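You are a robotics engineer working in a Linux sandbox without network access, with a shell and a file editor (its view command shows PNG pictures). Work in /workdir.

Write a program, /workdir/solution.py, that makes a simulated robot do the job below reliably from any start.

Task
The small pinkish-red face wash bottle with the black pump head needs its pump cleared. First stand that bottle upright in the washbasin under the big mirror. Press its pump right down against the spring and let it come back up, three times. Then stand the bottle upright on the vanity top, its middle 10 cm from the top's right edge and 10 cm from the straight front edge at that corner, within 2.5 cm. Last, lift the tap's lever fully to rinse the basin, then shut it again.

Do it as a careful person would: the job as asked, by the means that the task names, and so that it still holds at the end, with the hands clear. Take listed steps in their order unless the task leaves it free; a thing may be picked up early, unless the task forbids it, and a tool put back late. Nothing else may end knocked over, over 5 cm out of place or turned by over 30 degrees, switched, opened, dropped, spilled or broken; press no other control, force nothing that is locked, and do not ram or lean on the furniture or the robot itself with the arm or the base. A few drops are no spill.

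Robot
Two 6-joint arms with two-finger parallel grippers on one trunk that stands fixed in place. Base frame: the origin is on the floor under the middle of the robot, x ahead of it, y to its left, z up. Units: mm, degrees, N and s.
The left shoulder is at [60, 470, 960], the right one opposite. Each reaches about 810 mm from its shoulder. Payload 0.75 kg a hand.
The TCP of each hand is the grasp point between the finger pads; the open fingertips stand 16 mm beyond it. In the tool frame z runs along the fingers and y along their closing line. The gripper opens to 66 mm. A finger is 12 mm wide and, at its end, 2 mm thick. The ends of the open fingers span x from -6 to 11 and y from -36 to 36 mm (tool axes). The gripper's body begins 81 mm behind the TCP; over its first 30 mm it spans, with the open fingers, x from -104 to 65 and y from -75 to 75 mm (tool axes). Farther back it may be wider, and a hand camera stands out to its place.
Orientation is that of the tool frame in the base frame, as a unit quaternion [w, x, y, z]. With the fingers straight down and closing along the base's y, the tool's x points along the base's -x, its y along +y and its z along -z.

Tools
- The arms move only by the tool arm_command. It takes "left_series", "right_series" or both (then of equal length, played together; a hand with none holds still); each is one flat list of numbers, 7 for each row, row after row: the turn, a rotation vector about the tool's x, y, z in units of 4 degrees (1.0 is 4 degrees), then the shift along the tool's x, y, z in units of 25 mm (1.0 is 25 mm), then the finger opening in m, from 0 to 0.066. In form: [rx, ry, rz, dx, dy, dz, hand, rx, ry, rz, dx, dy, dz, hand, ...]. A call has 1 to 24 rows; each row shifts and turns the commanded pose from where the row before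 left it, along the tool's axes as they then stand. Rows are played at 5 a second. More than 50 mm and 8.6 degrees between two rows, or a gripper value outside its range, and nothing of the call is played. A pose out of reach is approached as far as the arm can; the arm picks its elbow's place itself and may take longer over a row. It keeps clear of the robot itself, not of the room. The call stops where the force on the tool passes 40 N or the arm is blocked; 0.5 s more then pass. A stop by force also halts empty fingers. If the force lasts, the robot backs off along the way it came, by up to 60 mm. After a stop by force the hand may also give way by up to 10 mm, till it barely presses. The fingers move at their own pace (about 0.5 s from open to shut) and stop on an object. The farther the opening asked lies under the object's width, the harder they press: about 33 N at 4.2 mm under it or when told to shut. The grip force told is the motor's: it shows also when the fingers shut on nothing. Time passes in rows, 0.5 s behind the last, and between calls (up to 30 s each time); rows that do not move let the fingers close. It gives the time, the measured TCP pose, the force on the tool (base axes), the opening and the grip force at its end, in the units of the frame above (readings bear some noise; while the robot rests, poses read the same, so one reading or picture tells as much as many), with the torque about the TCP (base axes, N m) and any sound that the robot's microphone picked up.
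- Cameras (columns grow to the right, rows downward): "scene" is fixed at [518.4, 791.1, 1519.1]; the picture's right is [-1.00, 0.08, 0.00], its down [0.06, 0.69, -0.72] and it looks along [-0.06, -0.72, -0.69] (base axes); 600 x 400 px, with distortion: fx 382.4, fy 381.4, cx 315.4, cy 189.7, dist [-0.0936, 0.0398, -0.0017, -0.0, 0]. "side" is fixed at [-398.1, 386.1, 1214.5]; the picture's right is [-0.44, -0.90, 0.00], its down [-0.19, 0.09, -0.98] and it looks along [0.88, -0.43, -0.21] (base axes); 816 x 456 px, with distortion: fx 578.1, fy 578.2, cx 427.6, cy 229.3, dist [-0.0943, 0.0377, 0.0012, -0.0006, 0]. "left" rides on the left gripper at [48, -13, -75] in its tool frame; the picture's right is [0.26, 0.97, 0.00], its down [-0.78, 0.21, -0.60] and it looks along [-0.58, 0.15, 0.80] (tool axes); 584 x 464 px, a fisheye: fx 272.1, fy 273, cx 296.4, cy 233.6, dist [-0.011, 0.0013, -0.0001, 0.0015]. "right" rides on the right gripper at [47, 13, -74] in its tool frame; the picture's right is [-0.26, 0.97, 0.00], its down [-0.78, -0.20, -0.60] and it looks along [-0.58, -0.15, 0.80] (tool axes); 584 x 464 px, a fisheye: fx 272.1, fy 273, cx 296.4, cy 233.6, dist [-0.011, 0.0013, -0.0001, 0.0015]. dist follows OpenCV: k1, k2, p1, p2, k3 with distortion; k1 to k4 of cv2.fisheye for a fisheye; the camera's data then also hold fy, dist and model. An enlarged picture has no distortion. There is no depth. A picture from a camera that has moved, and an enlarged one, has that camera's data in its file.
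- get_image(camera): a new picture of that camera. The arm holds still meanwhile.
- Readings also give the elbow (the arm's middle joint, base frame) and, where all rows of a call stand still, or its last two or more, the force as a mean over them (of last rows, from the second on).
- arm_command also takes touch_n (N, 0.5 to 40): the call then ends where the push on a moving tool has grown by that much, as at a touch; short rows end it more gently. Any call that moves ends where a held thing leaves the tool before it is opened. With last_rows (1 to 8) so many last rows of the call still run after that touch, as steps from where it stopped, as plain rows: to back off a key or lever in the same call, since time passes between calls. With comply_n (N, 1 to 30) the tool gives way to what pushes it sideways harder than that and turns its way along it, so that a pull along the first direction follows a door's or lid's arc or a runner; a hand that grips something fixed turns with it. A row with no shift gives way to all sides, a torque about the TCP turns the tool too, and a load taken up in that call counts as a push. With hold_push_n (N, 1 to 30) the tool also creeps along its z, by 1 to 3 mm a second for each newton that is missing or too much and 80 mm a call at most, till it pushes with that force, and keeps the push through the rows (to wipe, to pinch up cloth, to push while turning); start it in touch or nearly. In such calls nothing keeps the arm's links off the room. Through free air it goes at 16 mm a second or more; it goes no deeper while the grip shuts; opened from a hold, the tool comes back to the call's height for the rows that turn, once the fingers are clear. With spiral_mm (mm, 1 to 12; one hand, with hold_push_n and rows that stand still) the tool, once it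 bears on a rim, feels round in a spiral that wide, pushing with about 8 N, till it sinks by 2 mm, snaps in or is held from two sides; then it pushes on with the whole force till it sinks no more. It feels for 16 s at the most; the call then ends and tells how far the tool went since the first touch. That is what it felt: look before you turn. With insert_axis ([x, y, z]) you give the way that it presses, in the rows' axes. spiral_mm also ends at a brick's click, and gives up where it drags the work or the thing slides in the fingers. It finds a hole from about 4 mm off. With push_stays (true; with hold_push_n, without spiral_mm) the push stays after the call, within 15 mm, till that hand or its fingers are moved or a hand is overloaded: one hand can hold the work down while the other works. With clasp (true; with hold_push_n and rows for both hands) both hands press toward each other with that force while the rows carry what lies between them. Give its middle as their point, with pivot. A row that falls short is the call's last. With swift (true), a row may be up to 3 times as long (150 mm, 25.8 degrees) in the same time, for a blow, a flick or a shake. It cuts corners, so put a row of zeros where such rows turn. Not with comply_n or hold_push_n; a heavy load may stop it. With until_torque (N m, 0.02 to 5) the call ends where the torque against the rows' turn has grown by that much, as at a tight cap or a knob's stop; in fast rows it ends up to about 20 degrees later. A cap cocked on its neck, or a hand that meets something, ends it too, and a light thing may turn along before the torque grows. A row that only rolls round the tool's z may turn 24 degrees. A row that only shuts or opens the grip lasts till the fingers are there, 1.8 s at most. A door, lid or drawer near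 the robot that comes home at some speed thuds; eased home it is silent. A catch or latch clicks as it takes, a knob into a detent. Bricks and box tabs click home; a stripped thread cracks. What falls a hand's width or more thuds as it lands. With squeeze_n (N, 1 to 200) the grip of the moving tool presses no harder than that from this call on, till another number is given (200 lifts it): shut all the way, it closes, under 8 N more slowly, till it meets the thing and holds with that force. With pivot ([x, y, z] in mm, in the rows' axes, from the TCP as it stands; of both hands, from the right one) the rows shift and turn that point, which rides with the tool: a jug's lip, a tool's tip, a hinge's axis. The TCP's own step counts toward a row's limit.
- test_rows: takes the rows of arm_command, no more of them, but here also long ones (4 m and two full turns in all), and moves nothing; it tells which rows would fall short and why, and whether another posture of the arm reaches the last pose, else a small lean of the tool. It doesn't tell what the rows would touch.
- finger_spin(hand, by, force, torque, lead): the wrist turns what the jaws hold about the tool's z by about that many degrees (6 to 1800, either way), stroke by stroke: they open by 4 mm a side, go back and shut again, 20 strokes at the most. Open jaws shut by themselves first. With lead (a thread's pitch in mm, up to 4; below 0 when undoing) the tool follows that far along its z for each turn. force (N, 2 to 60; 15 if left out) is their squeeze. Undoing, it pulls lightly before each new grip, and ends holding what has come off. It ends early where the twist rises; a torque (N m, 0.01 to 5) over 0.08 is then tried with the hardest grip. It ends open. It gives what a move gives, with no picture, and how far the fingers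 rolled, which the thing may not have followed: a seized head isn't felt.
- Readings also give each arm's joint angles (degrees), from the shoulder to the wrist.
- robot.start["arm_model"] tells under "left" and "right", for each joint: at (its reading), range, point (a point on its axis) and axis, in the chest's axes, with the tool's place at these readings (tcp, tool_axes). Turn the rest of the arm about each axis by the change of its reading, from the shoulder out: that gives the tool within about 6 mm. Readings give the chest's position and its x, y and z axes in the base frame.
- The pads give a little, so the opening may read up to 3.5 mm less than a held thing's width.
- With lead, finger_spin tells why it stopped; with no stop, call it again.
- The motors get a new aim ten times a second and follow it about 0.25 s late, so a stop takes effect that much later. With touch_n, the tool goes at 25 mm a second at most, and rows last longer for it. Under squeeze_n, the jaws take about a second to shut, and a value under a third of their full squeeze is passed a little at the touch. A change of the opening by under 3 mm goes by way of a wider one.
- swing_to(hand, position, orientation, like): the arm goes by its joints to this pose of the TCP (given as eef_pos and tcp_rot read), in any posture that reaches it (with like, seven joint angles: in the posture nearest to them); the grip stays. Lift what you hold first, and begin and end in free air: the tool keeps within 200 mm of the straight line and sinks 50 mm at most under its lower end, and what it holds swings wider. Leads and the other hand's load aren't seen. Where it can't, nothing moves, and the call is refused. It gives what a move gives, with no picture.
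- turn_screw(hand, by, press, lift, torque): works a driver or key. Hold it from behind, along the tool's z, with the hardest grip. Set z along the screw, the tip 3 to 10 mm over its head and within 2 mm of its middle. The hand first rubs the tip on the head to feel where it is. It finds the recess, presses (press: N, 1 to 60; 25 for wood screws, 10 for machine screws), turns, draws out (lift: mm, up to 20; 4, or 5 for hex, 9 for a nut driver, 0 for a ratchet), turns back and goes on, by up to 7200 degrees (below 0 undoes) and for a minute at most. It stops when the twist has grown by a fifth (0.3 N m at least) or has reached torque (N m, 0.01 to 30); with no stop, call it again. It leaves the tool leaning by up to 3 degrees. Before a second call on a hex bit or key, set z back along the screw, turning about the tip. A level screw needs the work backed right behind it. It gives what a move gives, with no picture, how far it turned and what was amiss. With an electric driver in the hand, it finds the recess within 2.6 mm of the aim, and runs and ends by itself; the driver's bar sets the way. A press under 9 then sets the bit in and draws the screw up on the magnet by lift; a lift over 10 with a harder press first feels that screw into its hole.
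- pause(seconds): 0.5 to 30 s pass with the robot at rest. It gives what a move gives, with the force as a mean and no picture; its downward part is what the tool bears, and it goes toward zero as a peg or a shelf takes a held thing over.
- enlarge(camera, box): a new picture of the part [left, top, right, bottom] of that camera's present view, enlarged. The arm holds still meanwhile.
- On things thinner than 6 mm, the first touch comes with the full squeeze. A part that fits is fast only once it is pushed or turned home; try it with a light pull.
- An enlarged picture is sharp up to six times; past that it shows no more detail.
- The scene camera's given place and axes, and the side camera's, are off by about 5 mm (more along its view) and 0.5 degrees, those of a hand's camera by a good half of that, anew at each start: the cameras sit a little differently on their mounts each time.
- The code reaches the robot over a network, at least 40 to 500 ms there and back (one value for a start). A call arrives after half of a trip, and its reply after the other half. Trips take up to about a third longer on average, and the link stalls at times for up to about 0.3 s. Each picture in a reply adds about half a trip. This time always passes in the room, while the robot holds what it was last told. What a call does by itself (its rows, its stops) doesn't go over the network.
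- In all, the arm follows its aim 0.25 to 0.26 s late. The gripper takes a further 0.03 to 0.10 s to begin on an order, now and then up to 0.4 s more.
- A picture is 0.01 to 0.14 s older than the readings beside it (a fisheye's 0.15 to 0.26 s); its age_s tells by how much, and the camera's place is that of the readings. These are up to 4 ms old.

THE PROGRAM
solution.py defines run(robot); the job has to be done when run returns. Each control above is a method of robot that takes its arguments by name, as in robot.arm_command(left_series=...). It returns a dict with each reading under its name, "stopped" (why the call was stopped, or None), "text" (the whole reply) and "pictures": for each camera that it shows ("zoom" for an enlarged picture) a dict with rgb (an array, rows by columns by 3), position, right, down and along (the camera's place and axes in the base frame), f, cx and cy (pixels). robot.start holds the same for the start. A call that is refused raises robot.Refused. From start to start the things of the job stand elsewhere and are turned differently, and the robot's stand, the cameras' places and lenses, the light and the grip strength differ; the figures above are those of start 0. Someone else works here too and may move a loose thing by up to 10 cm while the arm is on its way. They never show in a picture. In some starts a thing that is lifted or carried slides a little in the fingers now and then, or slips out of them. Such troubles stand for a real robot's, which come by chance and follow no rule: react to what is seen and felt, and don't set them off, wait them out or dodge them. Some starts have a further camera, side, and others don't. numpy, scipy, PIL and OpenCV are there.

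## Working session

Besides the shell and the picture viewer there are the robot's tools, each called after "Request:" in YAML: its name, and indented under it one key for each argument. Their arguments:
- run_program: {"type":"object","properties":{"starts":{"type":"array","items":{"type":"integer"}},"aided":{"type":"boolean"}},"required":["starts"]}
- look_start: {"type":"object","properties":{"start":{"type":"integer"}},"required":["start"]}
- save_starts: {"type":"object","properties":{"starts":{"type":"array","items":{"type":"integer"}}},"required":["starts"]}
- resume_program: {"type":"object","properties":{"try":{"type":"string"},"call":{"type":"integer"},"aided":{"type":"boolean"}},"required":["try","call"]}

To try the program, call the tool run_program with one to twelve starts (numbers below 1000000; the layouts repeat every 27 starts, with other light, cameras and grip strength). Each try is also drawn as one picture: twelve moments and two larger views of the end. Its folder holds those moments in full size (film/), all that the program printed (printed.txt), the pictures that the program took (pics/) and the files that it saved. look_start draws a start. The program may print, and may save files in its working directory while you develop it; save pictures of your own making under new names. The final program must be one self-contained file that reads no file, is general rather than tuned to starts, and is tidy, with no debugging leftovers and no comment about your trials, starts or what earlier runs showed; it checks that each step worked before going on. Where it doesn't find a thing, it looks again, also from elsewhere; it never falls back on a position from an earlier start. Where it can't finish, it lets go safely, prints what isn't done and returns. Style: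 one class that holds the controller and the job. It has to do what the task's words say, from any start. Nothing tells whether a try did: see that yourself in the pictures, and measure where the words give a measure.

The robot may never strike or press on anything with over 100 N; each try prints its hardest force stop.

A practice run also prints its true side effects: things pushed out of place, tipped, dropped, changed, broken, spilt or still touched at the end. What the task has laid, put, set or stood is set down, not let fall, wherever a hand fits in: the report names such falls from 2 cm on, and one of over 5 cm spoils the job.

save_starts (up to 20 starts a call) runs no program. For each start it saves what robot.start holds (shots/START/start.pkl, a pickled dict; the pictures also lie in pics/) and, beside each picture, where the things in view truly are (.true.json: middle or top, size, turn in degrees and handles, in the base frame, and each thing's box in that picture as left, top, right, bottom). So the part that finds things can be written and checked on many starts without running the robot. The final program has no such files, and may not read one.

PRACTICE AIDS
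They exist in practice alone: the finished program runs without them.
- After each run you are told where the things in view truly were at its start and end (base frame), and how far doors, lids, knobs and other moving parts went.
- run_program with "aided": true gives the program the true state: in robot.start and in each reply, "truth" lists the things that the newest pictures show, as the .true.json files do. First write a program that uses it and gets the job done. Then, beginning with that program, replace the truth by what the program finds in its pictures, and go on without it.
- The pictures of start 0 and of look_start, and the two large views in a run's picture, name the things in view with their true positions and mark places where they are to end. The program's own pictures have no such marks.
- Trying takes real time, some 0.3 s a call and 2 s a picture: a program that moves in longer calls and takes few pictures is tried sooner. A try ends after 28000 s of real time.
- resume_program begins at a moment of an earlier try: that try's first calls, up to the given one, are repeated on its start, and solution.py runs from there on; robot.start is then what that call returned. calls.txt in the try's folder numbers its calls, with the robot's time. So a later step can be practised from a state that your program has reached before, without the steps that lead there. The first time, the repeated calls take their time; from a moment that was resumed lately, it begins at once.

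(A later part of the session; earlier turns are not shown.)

View /workdir/v/a.png

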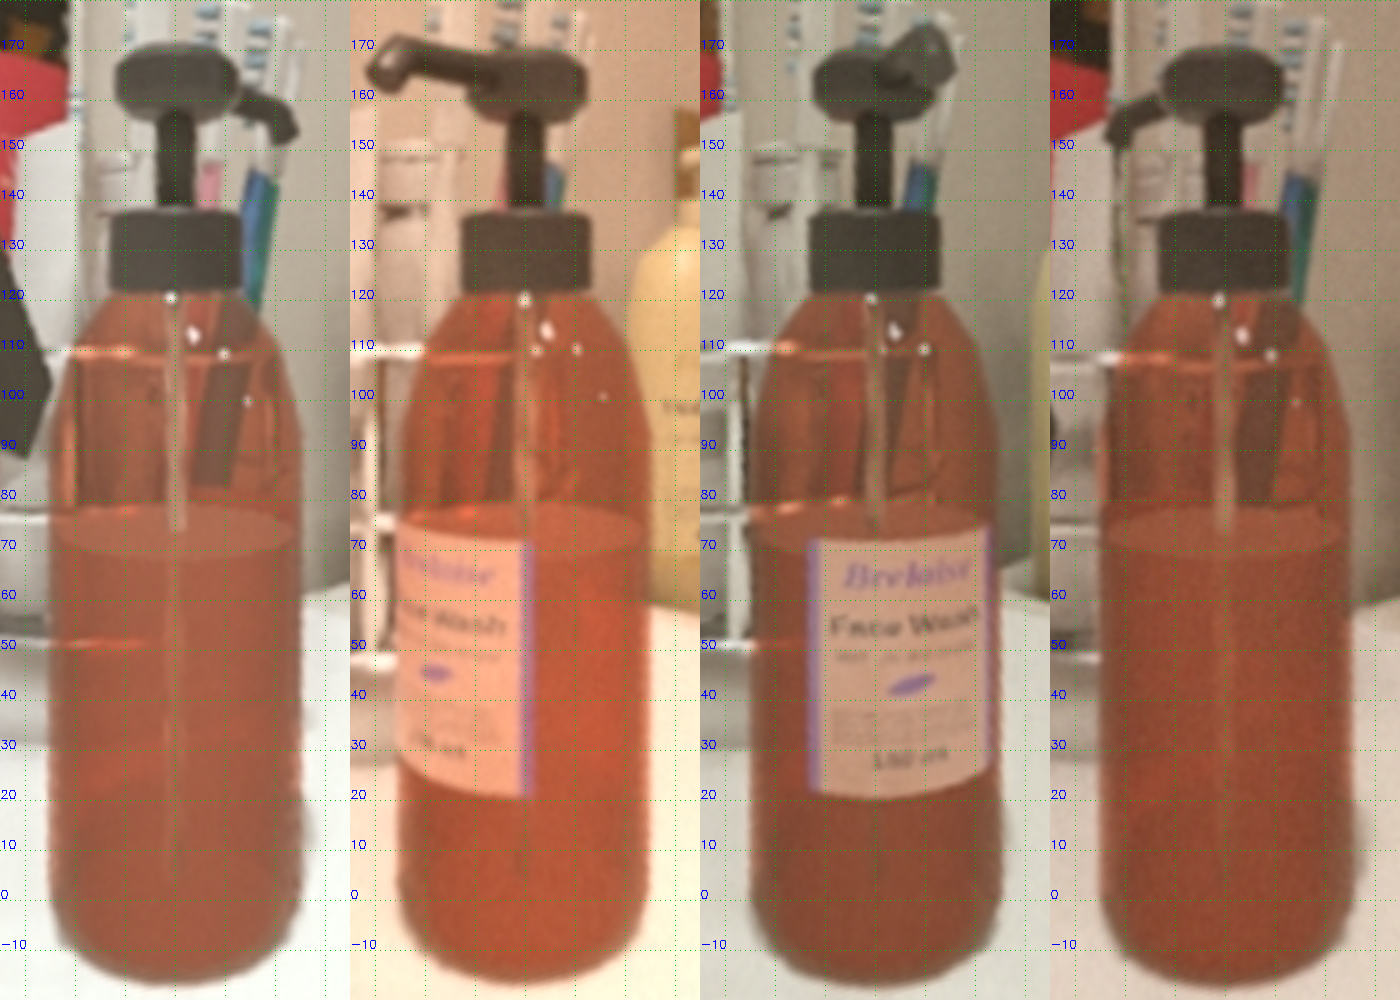

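```bash
cd /workdir && cat job.py && cat mk.sh && cat exp/wrap.py
```

```text
"""Clear the pump of the face wash bottle in the washbasin, put the bottle away, rinse the basin.

Units are mm, degrees and N, in the base frame. The left arm does the job with its hand camera.
"""
import itertools

import cv2
import numpy as np
from scipy import ndimage
from scipy.optimize import least_squares
from scipy.sparse import coo_matrix
from scipy.sparse.csgraph import connected_components
from scipy.spatial.transform import Rotation

UP = np.array([0.0, 0.0, 1.0])

# Arm
JOINTS = [0, 1, 3, 4, 5, 6]                  # the readings that belong to real joints
OPEN = 66.0
TIP = 16.0                                   # fingertips beyond the TCP
OFFSET_SPREAD = [1.0, 1.5, 1.5, 3.0, 3.0, 4.0] + [0.3] * 3 + [3.0] * 3   # joints, camera turn, camera shift
FIRST_LAG = [[-0.15, -1.6, -0.6, -0.3, -0.3, -0.3], [0.15, 0.5, 0.2, 0.3, 0.3, 0.3]]

# Bottle: rows of height, radius and slope of its outline
BODY = np.array([[h, 24.8, 0] for h in range(8, 92, 7)] + [[99, 23.6, -0.25], [106, 21.2, -0.45], [113, 17.5, -0.65]])
BLACK = np.array([[124, 13.3, 0], [128, 13.3, 0], [132, 13.3, 0], [160, 12, 0], [163, 12, 0]])
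RADIUS, COLLAR, HEIGHT, STROKE = 25.0, 120.0, 168.0, 13.0

DRAIN_RADIUS = 28.0

# Views from high above the furniture: position, azimuth, pitch, roll
SURVEY = [((370, 300, 1120), -10, 85, 0), ((440, 400, 1070), -30, 65, 0), ((490, 330, 1070), 5, 50, 0),
          ((480, 230, 1080), 10, 70, 20), ((400, 260, 1210), -35, 70, -15), ((470, 200, 1070), -55, 55, 0),
          ((450, 70, 1080), -65, 55, 0), ((430, 80, 1080), -30, 55, -20), ((330, 90, 1110), -45, 70, 20),
          ((330, 160, 1030), -25, 55, 0), ((340, 240, 1030), -55, 60, 0), ((420, 140, 1080), -45, 65, 0)]


def unit(v):
    return v / np.maximum(np.linalg.norm(v, axis=-1, keepdims=True), 1e-9)


def turn(degrees):
    """Rotation matrix of a rotation vector."""
    return Rotation.from_rotvec(degrees, degrees=True).as_matrix()


def turn_of(matrix):
    """Rotation vector of a rotation matrix."""
    return Rotation.from_matrix(matrix).as_rotvec(degrees=True)


def heading(azimuth):
    a = np.radians(azimuth)
    return np.stack([np.cos(a), np.sin(a), np.zeros_like(a)], -1)


def facing(azimuth, pitch, roll=0.0):
    """Tool axes with the fingers toward azimuth, pitch below the level, the camera underneath."""
    return turn([0, 0, azimuth]) @ turn([0, 90 + pitch, 0]) @ turn([0, 0, roll])


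class PumpClearer:
    def __init__(self, robot):
        self.robot = robot
        self.hand = "left"
        self.model = robot.start["arm_model"][self.hand]
        self.chest = np.array(robot.start["chest position"])
        self.offsets = np.zeros(12)
        self.lag = np.array(FIRST_LAG)
        self.opening = OPEN
        self.clear = None
        self.random = np.random.default_rng(0)
        self.read(robot.start)
        self.aim = self.kinematics(self.joints)[:2]
        self.lead = np.zeros(6)

    # ------------------------------------------------------------------ arm model

    def kinematics(self, joints):
        """TCP position, tool axes and Jacobian (per degree) at these joint angles."""
        rotation, shift, axes, points = np.eye(3), self.chest, [], []
        for angle, i in zip(joints, JOINTS):
            axis, point = unit(np.array(self.model["axis"][i])), np.array(self.model["point"][i])
            axes.append(rotation @ axis)
            points.append(rotation @ point + shift)
            step = turn(axis * (angle - self.model["at"][i]))
            shift, rotation = shift + rotation @ (point - step @ point), rotation @ step
        position = rotation @ self.model["tcp"] + shift
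        jacobian = np.vstack([np.radians(np.cross(axes, position - points)).T, np.transpose(axes)])
        return position, turn(turn_of(rotation @ np.transpose(self.model["tool_axes"]))), jacobian

    def solve(self, position, axes, seed, damping=1e-3):
        """Joint angles near seed for a pose, and the miss that is left."""
        joints, weight = np.array(seed, float), np.array([1, 1, 1, 3, 3, 3.0])
        for _ in range(40):
            at, turned, jacobian = self.kinematics(joints)
            miss = np.r_[position - at, turn_of(axes @ turned.T)] * weight
            if np.abs(miss).max() < 0.02:
                break
            jacobian = jacobian * weight[:, None]
            step = np.linalg.solve(jacobian.T @ jacobian + damping * np.eye(6), jacobian.T @ miss)
            joints += step / max(1.0, np.abs(step).max() / 15)
        return joints, np.linalg.norm(miss)

    def read(self, reply):
        """Take in the readings of a reply; the pose reading is finer than the joint readings."""
        joints = np.array(reply[self.hand + "_joint angles"])[JOINTS]
        w, x, y, z = reply[self.hand + "_tcp_rot"]
        at, turned, jacobian = self.kinematics(joints)
        miss = np.r_[reply[self.hand + "_eef_pos"] - at, turn_of(Rotation.from_quat([x, y, z, w]).as_matrix() @ turned.T)]
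        self.joints = joints + np.linalg.solve(jacobian.T @ jacobian + 0.3 * np.eye(6), jacobian.T @ miss)
        self.force = np.array(reply.get(self.hand + "_mean force") or reply[self.hand + "_force"])
        self.gap = reply[self.hand + "_finger_gap"]
        self.stopped = reply["stopped"]

    def pose(self):
        """True TCP position and tool axes."""
        return self.kinematics(self.joints + self.offsets[:6])[:2]

    # ------------------------------------------------------------------ motion

    def play(self, poses, still=1, **options):
        """Command these poses, in the frame of the readings. False if the arm was stopped."""
        rows = []
        for position, axes in poses:
            shift, spin = position - self.aim[0], turn_of(self.aim[1].T @ axes)
            count = int(max(np.linalg.norm(shift) / 45, np.linalg.norm(spin) / 8)) + 1
            for k in range(count):
                now = self.aim[1] @ turn(spin * k / count)
                rows.append([*spin / count / 4, *now.T @ shift / count / 25, self.opening / 1000])
            self.aim = position, axes
        rows += [[0.0] * 6 + [self.opening / 1000]] * still
        for first in range(0, len(rows), 24):
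            series = [float(v) for row in rows[first:first + 24] for v in row]
            self.read(self.robot.arm_command(**{self.hand + "_series": series}, **options))
            if self.stopped:
                self.aim, self.lead = self.kinematics(self.joints)[:2], np.zeros(6)
                return False
        return True

    def line(self, position, axes, step, joints=None):
        """Joint readings along the straight way to a true pose; None if out of reach."""
        joints = (self.joints if joints is None else joints) + self.offsets[:6]
        at, turned, _ = self.kinematics(joints)
        spin = turn_of(turned.T @ axes)
        count = int(max(np.linalg.norm(position - at) / step, np.linalg.norm(spin) / 6)) + 1
        way = []
        for part in np.arange(1, count + 1) / count:
            joints, miss = self.solve(at + (position - at) * part, turned @ turn(spin * part), joints)
            if miss > 0.5:
                return None
            way.append(joints - self.offsets[:6])
        return way

    def move(self, position, axes=None, step=30.0, within=None, still=1):
        """Go straight to a true pose, each joint led by the lag that its friction has shown."""
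        position = np.asarray(position, float)
        axes = self.pose()[1] if axes is None else axes
        for attempt in range(6):
            way = self.line(position, axes, step)
            if way is None:
                raise RuntimeError("a place is out of the arm's reach")
            poses, last, before = [], self.joints, self.joints
            for joints in way:
                travel = joints - last
                moving = np.abs(travel) > 0.05
                self.lead = np.where(moving, self.lag[(travel > 0).astype(int), range(6)], self.lead)
                last = np.where(moving, joints, last)
                poses.append(self.kinematics(joints + self.lead)[:2])
            if not self.play(poses, still):
                return False
            lag = way[-1] + self.lead - self.joints
            for j in np.flatnonzero(np.abs(travel) > 0.05):
                self.lag[int(travel[j] > 0), j] = np.clip(lag[j], FIRST_LAG[0][j] - 1.5, FIRST_LAG[1][j] + 1.0)
            self.lead = lag
            if within is None or np.linalg.norm(self.pose()[0] - position) <= within:
                break
        return True

    def grip(self, opening, **options):
        self.opening = opening
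        return self.play([], still=3, **options)

    # ------------------------------------------------------------------ hand camera

    def look(self):
        """A picture of the hand camera, with the joint readings and the camera's place on the tool."""
        view = dict(self.robot.get_image(camera=self.hand)["pictures"][self.hand])
        at, turned, _ = self.kinematics(self.joints)
        axes = turn(turn_of(np.column_stack([view["right"], view["down"], view["along"]])))
        view.update(joints=self.joints, mount=(turned.T @ (view["position"] - at), turned.T @ axes))
        view["eye"], view["axes"] = self.camera(view, self.offsets)
        red, green, blue = np.moveaxis(cv2.GaussianBlur(view["rgb"].astype(np.float32), (0, 0), 0.7), 2, 0)
        view["grey"] = (red + green + blue) / 3
        view["red"] = np.clip((red - green - 0.6 * np.abs(green - blue)) / (red + green + 30), 0, 0.22) / 0.22
        return view

    def camera(self, view, offsets):
        """Where the camera truly stood, given the errors of the joint readings and of its mount."""
        at, turned, _ = self.kinematics(view["joints"] + offsets[:6])
        return at + turned @ (view["mount"][0] + offsets[9:]), turned @ view["mount"][1] @ turn(offsets[6:9])

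    @staticmethod
    def lens(view, angle):
        """Distance from the picture's middle, in focal lengths, of a ray at this angle."""
        k, square = view["dist"], angle * angle
        return angle * (1 + square * (k[0] + square * (k[1] + square * (k[2] + square * k[3]))))

    def rays(self, view, pixels):
        flat = (pixels - [view["cx"], view["cy"]]) / [view["f"], view["fy"]]
        angle = radius = np.linalg.norm(flat, axis=1, keepdims=True)
        for _ in range(6):
            angle = angle + radius - self.lens(view, angle)
        return np.hstack([unit(flat) * np.sin(angle), np.cos(angle)])

    def pixels(self, view, points):
        x, y, z = np.moveaxis(((points - view["eye"]) @ view["axes"]).astype(np.float32), -1, 0)
        side = np.hypot(x, y) + 1e-6
        scale = self.lens(view, np.arctan2(side, z)) / side
        return view["cx"] + view["f"] * scale * x, view["cy"] + view["fy"] * scale * y

    def matches(self, views):
        """Features of all views (their view, their ray) and the pairs of them that look alike."""
        sift = cv2.SIFT_create(900, contrastThreshold=0.012, enable_precise_upscale=True)
        mask = cv2.erode(self.clear.astype(np.uint8), np.ones((9, 9)))
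        owner, rays, looks = [], [], []
        for i, view in enumerate(views):
            points, look = sift.detectAndCompute(cv2.cvtColor(view["rgb"], cv2.COLOR_RGB2GRAY), mask)
            if points:
                owner += [i] * len(points)
                rays.append(self.rays(view, np.array([p.pt for p in points])))
                looks.append(np.sqrt(look / look.sum(1, keepdims=True)))
        owner, looks, pairs = np.array(owner), np.vstack(looks), []
        for first, second in itertools.combinations(np.unique(owner), 2):
            a, b = np.flatnonzero(owner == first), np.flatnonzero(owner == second)
            distance = 1 - looks[a] @ looks[b].T
            best, next_best = np.partition(distance, 1, axis=1)[:, :2].T
            mate = distance.argmin(1)
            good = (distance.argmin(0)[mate] == np.arange(len(a))) & (best < 0.6 * next_best)
            pairs.append(np.column_stack([a[good], b[mate[good]]]))
        return owner, np.vstack(rays), np.vstack(pairs).T

    def calibrate(self, views):
        """Find the errors of the joint readings and the camera mount that make all views agree."""
        owner, rays, (a, b) = self.matches(views)
        focal = views[0]["f"]

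        def sights(offsets):
            eyes, axes = map(np.array, zip(*(self.camera(view, offsets) for view in views)))
            return eyes[owner], np.einsum("nij,nj->ni", axes[owner], rays)

        def pair_misses(offsets):
            eye, ray = sights(offsets)
            base = unit(eye[b] - eye[a])
            first, second = np.cross(base, ray[a]), np.cross(base, ray[b])
            return focal * (first * ray[b]).sum(1) / np.sqrt((first ** 2 + second ** 2).sum(1) + 1e-4)

        def track_misses(offsets):
            eye, ray = (part[used] for part in sights(offsets))
            across = np.eye(3) - ray[:, :, None] * ray[:, None]
            left, right = np.tile(np.eye(3) * 1e-7, (track.max() + 1, 1, 1)), np.zeros((track.max() + 1, 3, 1))
            np.add.at(left, track, across)
            np.add.at(right, track, across @ eye[..., None])
            return focal * (unit(np.linalg.solve(left, right)[track, :, 0] - eye) - ray)

        def fit(misses, offsets, scale):
            def residuals(x):
                miss = misses(x).ravel() / scale
                return np.r_[np.sign(miss) * np.sqrt(np.log1p(miss ** 2)), x / OFFSET_SPREAD]
            return least_squares(residuals, offsets, max_nfev=15).x

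        offsets = self.offsets
        for scale in (10, 3, 1):
            offsets = fit(pair_misses, offsets, scale)
        good = np.abs(pair_misses(offsets)) < 1.5
        links = coo_matrix((np.ones(good.sum()), (a[good], b[good])), (len(owner),) * 2)
        tracks = connected_components(links, directed=False)[1]
        used = np.bincount(tracks)[tracks] >= 3
        if used.sum() < 150:
            return False
        for limit in (6, 3):
            track = np.unique(tracks[used], return_inverse=True)[1]
            worst = ndimage.maximum(np.linalg.norm(track_misses(offsets), axis=1), track, np.arange(track.max() + 1))
            used[used] = worst[track] < limit
            track = np.unique(tracks[used], return_inverse=True)[1]
            offsets = fit(track_misses, offsets, 1.0)
        self.offsets = offsets
        for view in views:
            view["eye"], view["axes"] = self.camera(view, offsets)
        self.dbg = (len(a), good.sum(), used.sum(), np.median(np.linalg.norm(track_misses(offsets), axis=1)).round(2))
        return used.sum() >= 100

    def learn_camera(self, views):
        """The camera's white, and the part of its picture that the open fingers leave clear."""
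        stack = np.array([cv2.blur(view["rgb"], (3, 3)) for view in views], np.float32)
        brightest = stack.mean(3).max(0)
        clear = ndimage.binary_opening(brightest > 0.55 * np.percentile(brightest, 80), iterations=3)
        self.clear = ndimage.binary_erosion(clear, iterations=3)

    # ------------------------------------------------------------------ fitting shapes to pictures

    def sample(self, view, kind, points):
        """The picture's value at these points; NaN where the camera can't see them."""
        column, row = self.pixels(view, points)
        return ndimage.map_coordinates(np.where(self.clear, view[kind], np.nan), [row, column], order=1, cval=np.nan)

    def brighter(self, view, light, dark, full):
        """How much brighter the first points are than the second, from -1 to 1."""
        light, dark = self.sample(view, "grey", light), self.sample(view, "grey", dark)
        return np.clip((light - dark) / (np.maximum(light, dark) + 10) / full, -1, 1)

    @staticmethod
    def seen_mean(values, doubt):
        """Mean of what was seen, drawn toward zero when that is little."""
        return np.nansum(values, -1) / (np.isfinite(values).sum(-1) + doubt)

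    @staticmethod
    def peaks(score, ranges, count=1, apart=40.0):
        """The best separate points of a grid."""
        grid = np.stack(np.meshgrid(*ranges, indexing="ij"), -1).reshape(-1, len(ranges))
        values = np.concatenate([score(grid[i:i + 4000]) for i in range(0, len(grid), 4000)])
        found = []
        for _ in range(count):
            found.append(grid[values.argmax()])
            values[np.linalg.norm(grid - found[-1], axis=1) < apart] = -np.inf
        return found

    def climb(self, score, start, spread, rounds=8):
        """The best point near start and its score, by a cloud of guesses that narrows on it."""
        best, cover = np.asarray(start, float), np.diag(np.square(spread))
        for _ in range(rounds):
            cloud = np.vstack([best, self.random.multivariate_normal(best, cover, 60 * len(best))])
            values = score(cloud)
            elite = cloud[np.argsort(-values)[:len(cloud) // 7]]
            best, cover = elite[0], 0.25 * cover + 0.75 * np.cov(elite.T)
        return best, values.max()

    def find_drain(self, views):
        """The middle of the drain: a dark disc in the white bowl."""
        ring = heading(np.arange(0, 360, 30.0))

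        def blob(places):
            values = []
            for view in views:
                inner = self.sample(view, "grey", places[:, None] + ring * 15).mean(1)
                outer = np.sort(self.sample(view, "grey", places[:, None] + ring * 42), 1)
                values.append(np.clip((outer[:, 1] - inner) / (outer[:, -1] + 10) / 0.2, -1, 1))
            return self.seen_mean(np.transpose(values), 2)

        def rim(places, margin):
            return self.seen_mean(np.hstack([
                self.brighter(view, places[:, None] + ring * (DRAIN_RADIUS + margin),
                              places[:, None] + ring * (DRAIN_RADIUS - margin), 0.25) for view in views]), 12)

        place = self.peaks(blob, [np.arange(350, 700, 10.0), np.arange(50, 600, 10.0), np.arange(650, 800, 15.0)])[0]
        place, _ = self.climb(lambda p: rim(p, 6), place, [5, 5, 8])
        place, value = self.climb(lambda p: rim(p, 2.5), place, [2, 2, 3])
        return place, value

    def find_corner(self, views, drain):
        """The top's front right corner and the azimuth of its right edge, which runs to the wall."""
        along_right, along_front = np.arange(12, 200, 17.0)[:, None], np.arange(12, 125, 10.0)[:, None]

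        def edges(guesses, margin):
            corner, back, left = guesses[:, None, :3], heading(guesses[:, 3:]), heading(guesses[:, 3:] + 90)
            right, front = [], []
            for view in views:
                for values, line, inward in ((right, corner + back * along_right, left),
                                             (front, corner + left * along_front, back)):
                    step = self.brighter(view, line + inward * margin, line - inward * margin, 0.3)
                    values.append(np.where(((view["eye"] - corner) * inward).sum(-1) > -50, step, np.nan))
            return np.minimum(self.seen_mean(np.hstack(right), 6), self.seen_mean(np.hstack(front), 6)), \
                self.seen_mean(np.hstack(right + front), 6)

        ranges = [np.arange(-280, 0, 12.0) + drain[0], np.arange(-700, -300, 12.0) + drain[1],
                  np.arange(60, 170, 15.0) + drain[2], [0.0]]
        guess = self.peaks(lambda g: sum(edges(g, 12)), ranges)[0]
        guess, _ = self.climb(lambda g: sum(edges(g, 6)), guess, [6, 6, 8, 2])
        guess, _ = self.climb(lambda g: sum(edges(g, 2.5)), guess, [3, 3, 4, 1])
        return guess[:3], guess[3], edges(guess[None], 4)[0][0]

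    def bottle_match(self, view, feet, axes, margin):
        """How well bottles with these feet and axes fit the picture, from -1 to 1."""
        feet, axes = feet[:, None], axes[:, None]
        to_eye = view["eye"] - feet
        level = (to_eye * axes).sum(-1, keepdims=True)
        away = np.linalg.norm(to_eye - level * axes, axis=-1, keepdims=True) + 1e-6
        near = unit(to_eye - level * axes)
        aside = np.cross(axes, near)

        def flanks(profile):
            height, radius, slope = np.tile(profile, (2, 1)).T[..., None]
            cosine = np.clip((radius + slope * (level - height)) / away, -1, 1)
            out = near * cosine + aside * np.sqrt(1 - cosine ** 2) * np.repeat([1, -1], len(profile))[:, None]
            return feet + axes * height + out * radius, unit(out - slope * axes)

        def rim(height, radius, end):
            angle = np.radians([-60, -35, -12, 12, 35, 60])[:, None]
            side = np.where((level - height) * end < 0, 1, -1)
            out = side * near * np.cos(angle) + aside * np.sin(angle)
            points = feet + axes * height + out * radius
            normal = unit(np.cross(np.cross(axes, out), view["eye"] - points))
            return points, normal * np.sign((normal * (out + end * axes)).sum(-1, keepdims=True))

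        def redder(points, normal):
            inner, outer = (self.sample(view, "red", points + normal * d) for d in (-margin, margin))
            return np.clip((inner - outer) / 0.6, -1, 1)

        def darker(points, normal):
            return self.brighter(view, points + normal * margin, points - normal * margin, 0.35)

        core = feet + axes * BODY[::2, :1]
        neck = feet + axes * (COLLAR + np.zeros((3, 1))) + 13.3 * unit(near + aside * [[-0.6], [0], [0.6]])
        black = self.sample(view, "grey", feet + axes * [[126], [130], [160], [163]])
        return self.seen_mean(np.hstack([
            redder(*flanks(BODY)), redder(*rim(1.0, 23.5, -1)), redder(neck, axes),
            darker(*flanks(BLACK)), darker(*rim(HEIGHT - 1.5, 11.0, 1)),
            2 * self.sample(view, "red", core) - 1, np.clip((130 - black) / 40, -1, 1)]), 8)

    def fit_bottle(self, views, foot, axis=UP, spread=(4, 4, 3, 0.01, 0.01)):
        """The bottle's foot and axis near a guess, and how well they match."""
        across = np.linalg.svd(axis[None])[2][1:]

        def poses(guesses):
            axes = unit(axis + np.radians(guesses[:, 3:]) @ across)
            return guesses[:, :3] - axes * HEIGHT / 2, axes

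        guess = np.r_[foot + axis * HEIGHT / 2, 0, 0]
        for margin, part in ((4.0, 1.0), (1.5, 0.4)):
            guess, value = self.climb(lambda g: np.mean([self.bottle_match(v, *poses(g), margin) for v in views], 0),
                                      guess, np.multiply(spread, part))
        feet, axes = poses(guess[None])
        return feet[0], axes[0], value

    def find_standing(self, views, middle, span):
        """The bottle standing on the level of middle, within span of it."""
        def match(feet):
            return np.mean([self.bottle_match(v, feet, np.tile(UP, (len(feet), 1)), 6.0) for v in views], 0)

        ranges = [middle[0] + np.arange(-span, span, 7.0), middle[1] + np.arange(-span, span, 7.0), middle[2:]]
        return max((self.fit_bottle(views, foot) for foot in self.peaks(match, ranges, 3)), key=lambda fit: fit[2])
cat job.py $1 exp/wrap.py > solution.py


import pickle as _pk
class _Log:
    def __init__(s,r): s.r=r; s.start=r.start; s.Refused=r.Refused; s.log=[('start',{},dict(r.start))]
    def __getattr__(s,n):
        def f(**k):
            d=getattr(s.r,n)(**k); s.log.append((n,k,dict(d))); return d
        return f
_run=run
def run(robot):
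    np.set_printoptions(precision=1,suppress=True,linewidth=200)
    r=_Log(robot)
    try: _run(r)
    finally: _pk.dump(r.log,open('log.pkl','wb'))
```

```bash
cd /workdir && cat dev.py && cat show.py && cat mont.py && cat exp/d1.py && ls exp runs && ls runs/006_start1
```

```text
import pickle, numpy as np, cv2, importlib, sys, time, glob
from job import *
from mont import mont
np.set_printoptions(precision=1,suppress=True,linewidth=200)
class Fake:
    Refused=Exception
    def __init__(s,L): s.start=L[0][2]; s.next=None
    def get_image(s,camera): return s.next
def load(run):
    """controller and hand views of a logged run"""
    L=pickle.load(open(run+'/log.pkl','rb')); r=Fake(L); j=PumpClearer(r); views=[]
    for i,(n,k,d) in enumerate(L[1:]):
        if 'left_eef_pos' in d: j.read(d)
        elif n=='get_image' and k['camera']=='left':
            r.next=d; v=j.look(); v['truth']={t['name']:t for t in d.get('truth',[])}; v['call']=i+1; views.append(v)
    return j,views,L
def draw_bottle(j,v,im,foot,axis,sc=1,col=(0,255,0)):
    e=np.linalg.svd(axis[None])[2][1:]; a=np.radians(np.arange(0,360,8))[:,None]; c=np.cos(a)*e[0]+np.sin(a)*e[1]
    for h,r in [(1,23.5),(50,24.8),(92,24.8),(106,21.2),(120,13.3),(135,13.3),(166.5,11)]:
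        for u,w in zip(*j.pixels(v,foot+axis*h+c*r)): cv2.circle(im,(int((u+.5)*sc),int((w+.5)*sc)),0,col,-1)
def crop(j,v,P,h,sc,draw=None):
    im=cv2.resize(v['rgb'][:,:,::-1],None,fx=sc,fy=sc,interpolation=cv2.INTER_CUBIC)
    if draw: draw(im)
    u,w=j.pixels(v,np.array(P,float)); return cv2.getRectSubPix(im,(int(h[0]*sc),int(h[1]*sc)),(float(u*sc),float(w*sc)))
def calibrated(run,n=12):
    import os
    j,views,L=load(run); j.learn_camera(views[:n]); f=run+'/off.npy'
    if not os.path.exists(f): j.calibrate(views[:n]); np.save(f,j.offsets)
    j.offsets=np.load(f)
    for v in views: v['eye'],v['axes']=j.camera(v,j.offsets)
    return j,views,L
def totrue(P,yaw): return turn([0,0,yaw])@(P-np.array([60,470,0]))+[60,470,0]
import sys,pickle,numpy as np
from mont import mont
L=pickle.load(open(sys.argv[1]+'/log.pkl','rb')); cam=sys.argv[2]
ims=[d['pictures'][cam]['rgb'][:,:,::-1] for *t,d in L[1:] if cam in d.get('pictures',{})]
idx=eval(sys.argv[3]) if len(sys.argv)>3 else range(len(ims))
mont([ims[i] for i in idx],'v/a.png',int(sys.argv[4]) if len(sys.argv)>4 else 4,float(sys.argv[5]) if len(sys.argv)>5 else 0.75,list(idx))
import sys, cv2, numpy as np
def mont(files,out,cols=3,scale=1.0,labels=None):
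    ims=[cv2.imread(f) if isinstance(f,str) else f for f in files]
    h=max(i.shape[0] for i in ims); w=max(i.shape[1] for i in ims)
    rows=(len(ims)+cols-1)//cols
    M=np.zeros((rows*h,cols*w,3),np.uint8)
    for k,i in enumerate(ims):
        i=i.copy()
        if labels: cv2.putText(i,str(labels[k]),(4,18),0,0.6,(0,255,0),2)
        M[(k//cols)*h:(k//cols)*h+i.shape[0],(k%cols)*w:(k%cols)*w+i.shape[1]]=i
    if scale!=1: M=cv2.resize(M,None,fx=scale,fy=scale,interpolation=cv2.INTER_AREA if scale<1 else cv2.INTER_CUBIC)
    cv2.imwrite(out,M)
if __name__=='__main__':
    mont(sys.argv[4:],sys.argv[1],int(sys.argv[2]),float(sys.argv[3]),[f.split('/')[-1][:-4] if 'shots' not in f else f.split('/')[1] for f in sys.argv[4:]])

def run(robot):
    j=PumpClearer(robot)
    T={t['name']:t for t in robot.start['truth']}
    o=np.array(T['washbasin']['top'])-[488,345,722]; B=np.array(T['face wash bottle']['centre'])
    f=open('moves.txt','w')
    def go(p,az,pi,ro=0,**k):
        try: j.move(p,facing(az,pi,ro),still=2,**k)
        except RuntimeError as e: print(e,p); return
        print(np.round(p),j.pose()[0]-p,j.lag.round(2).tolist(),j.joints.round(),file=f); j.look()
    for p,az,pi,ro in SURVEY: go(np.array(p),az,pi,ro)
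    az=np.degrees(np.arctan2(B[1]-470,B[0]-60))
    go(B-heading(az)*150+[0,0,110],az-10,50)
    go(B-heading(az)*100+[0,0,50],az-15,33,within=1.5)
    go(B-heading(az)*150+[0,0,140],az-10,50)
    go(o+[520,250,1050],20,65)
    go(o+[570,348,1030],0,70)
    go(o+[570,348,1000],0,55,within=1.5)
    go(o+[560,420,1020],-30,55)
    f.close()
exp:
base.py
d1.py
e1.py
e2.py
e3.py
wrap.py

runs:
003_start0
004_start11
004_start7
004_start9
005_start0
006_start1
006_start3
006_start5
006_start9
calls.txt
film
film.png
log.pkl
moves.txt
off.npy
pics
printed.txt
solution.py
```

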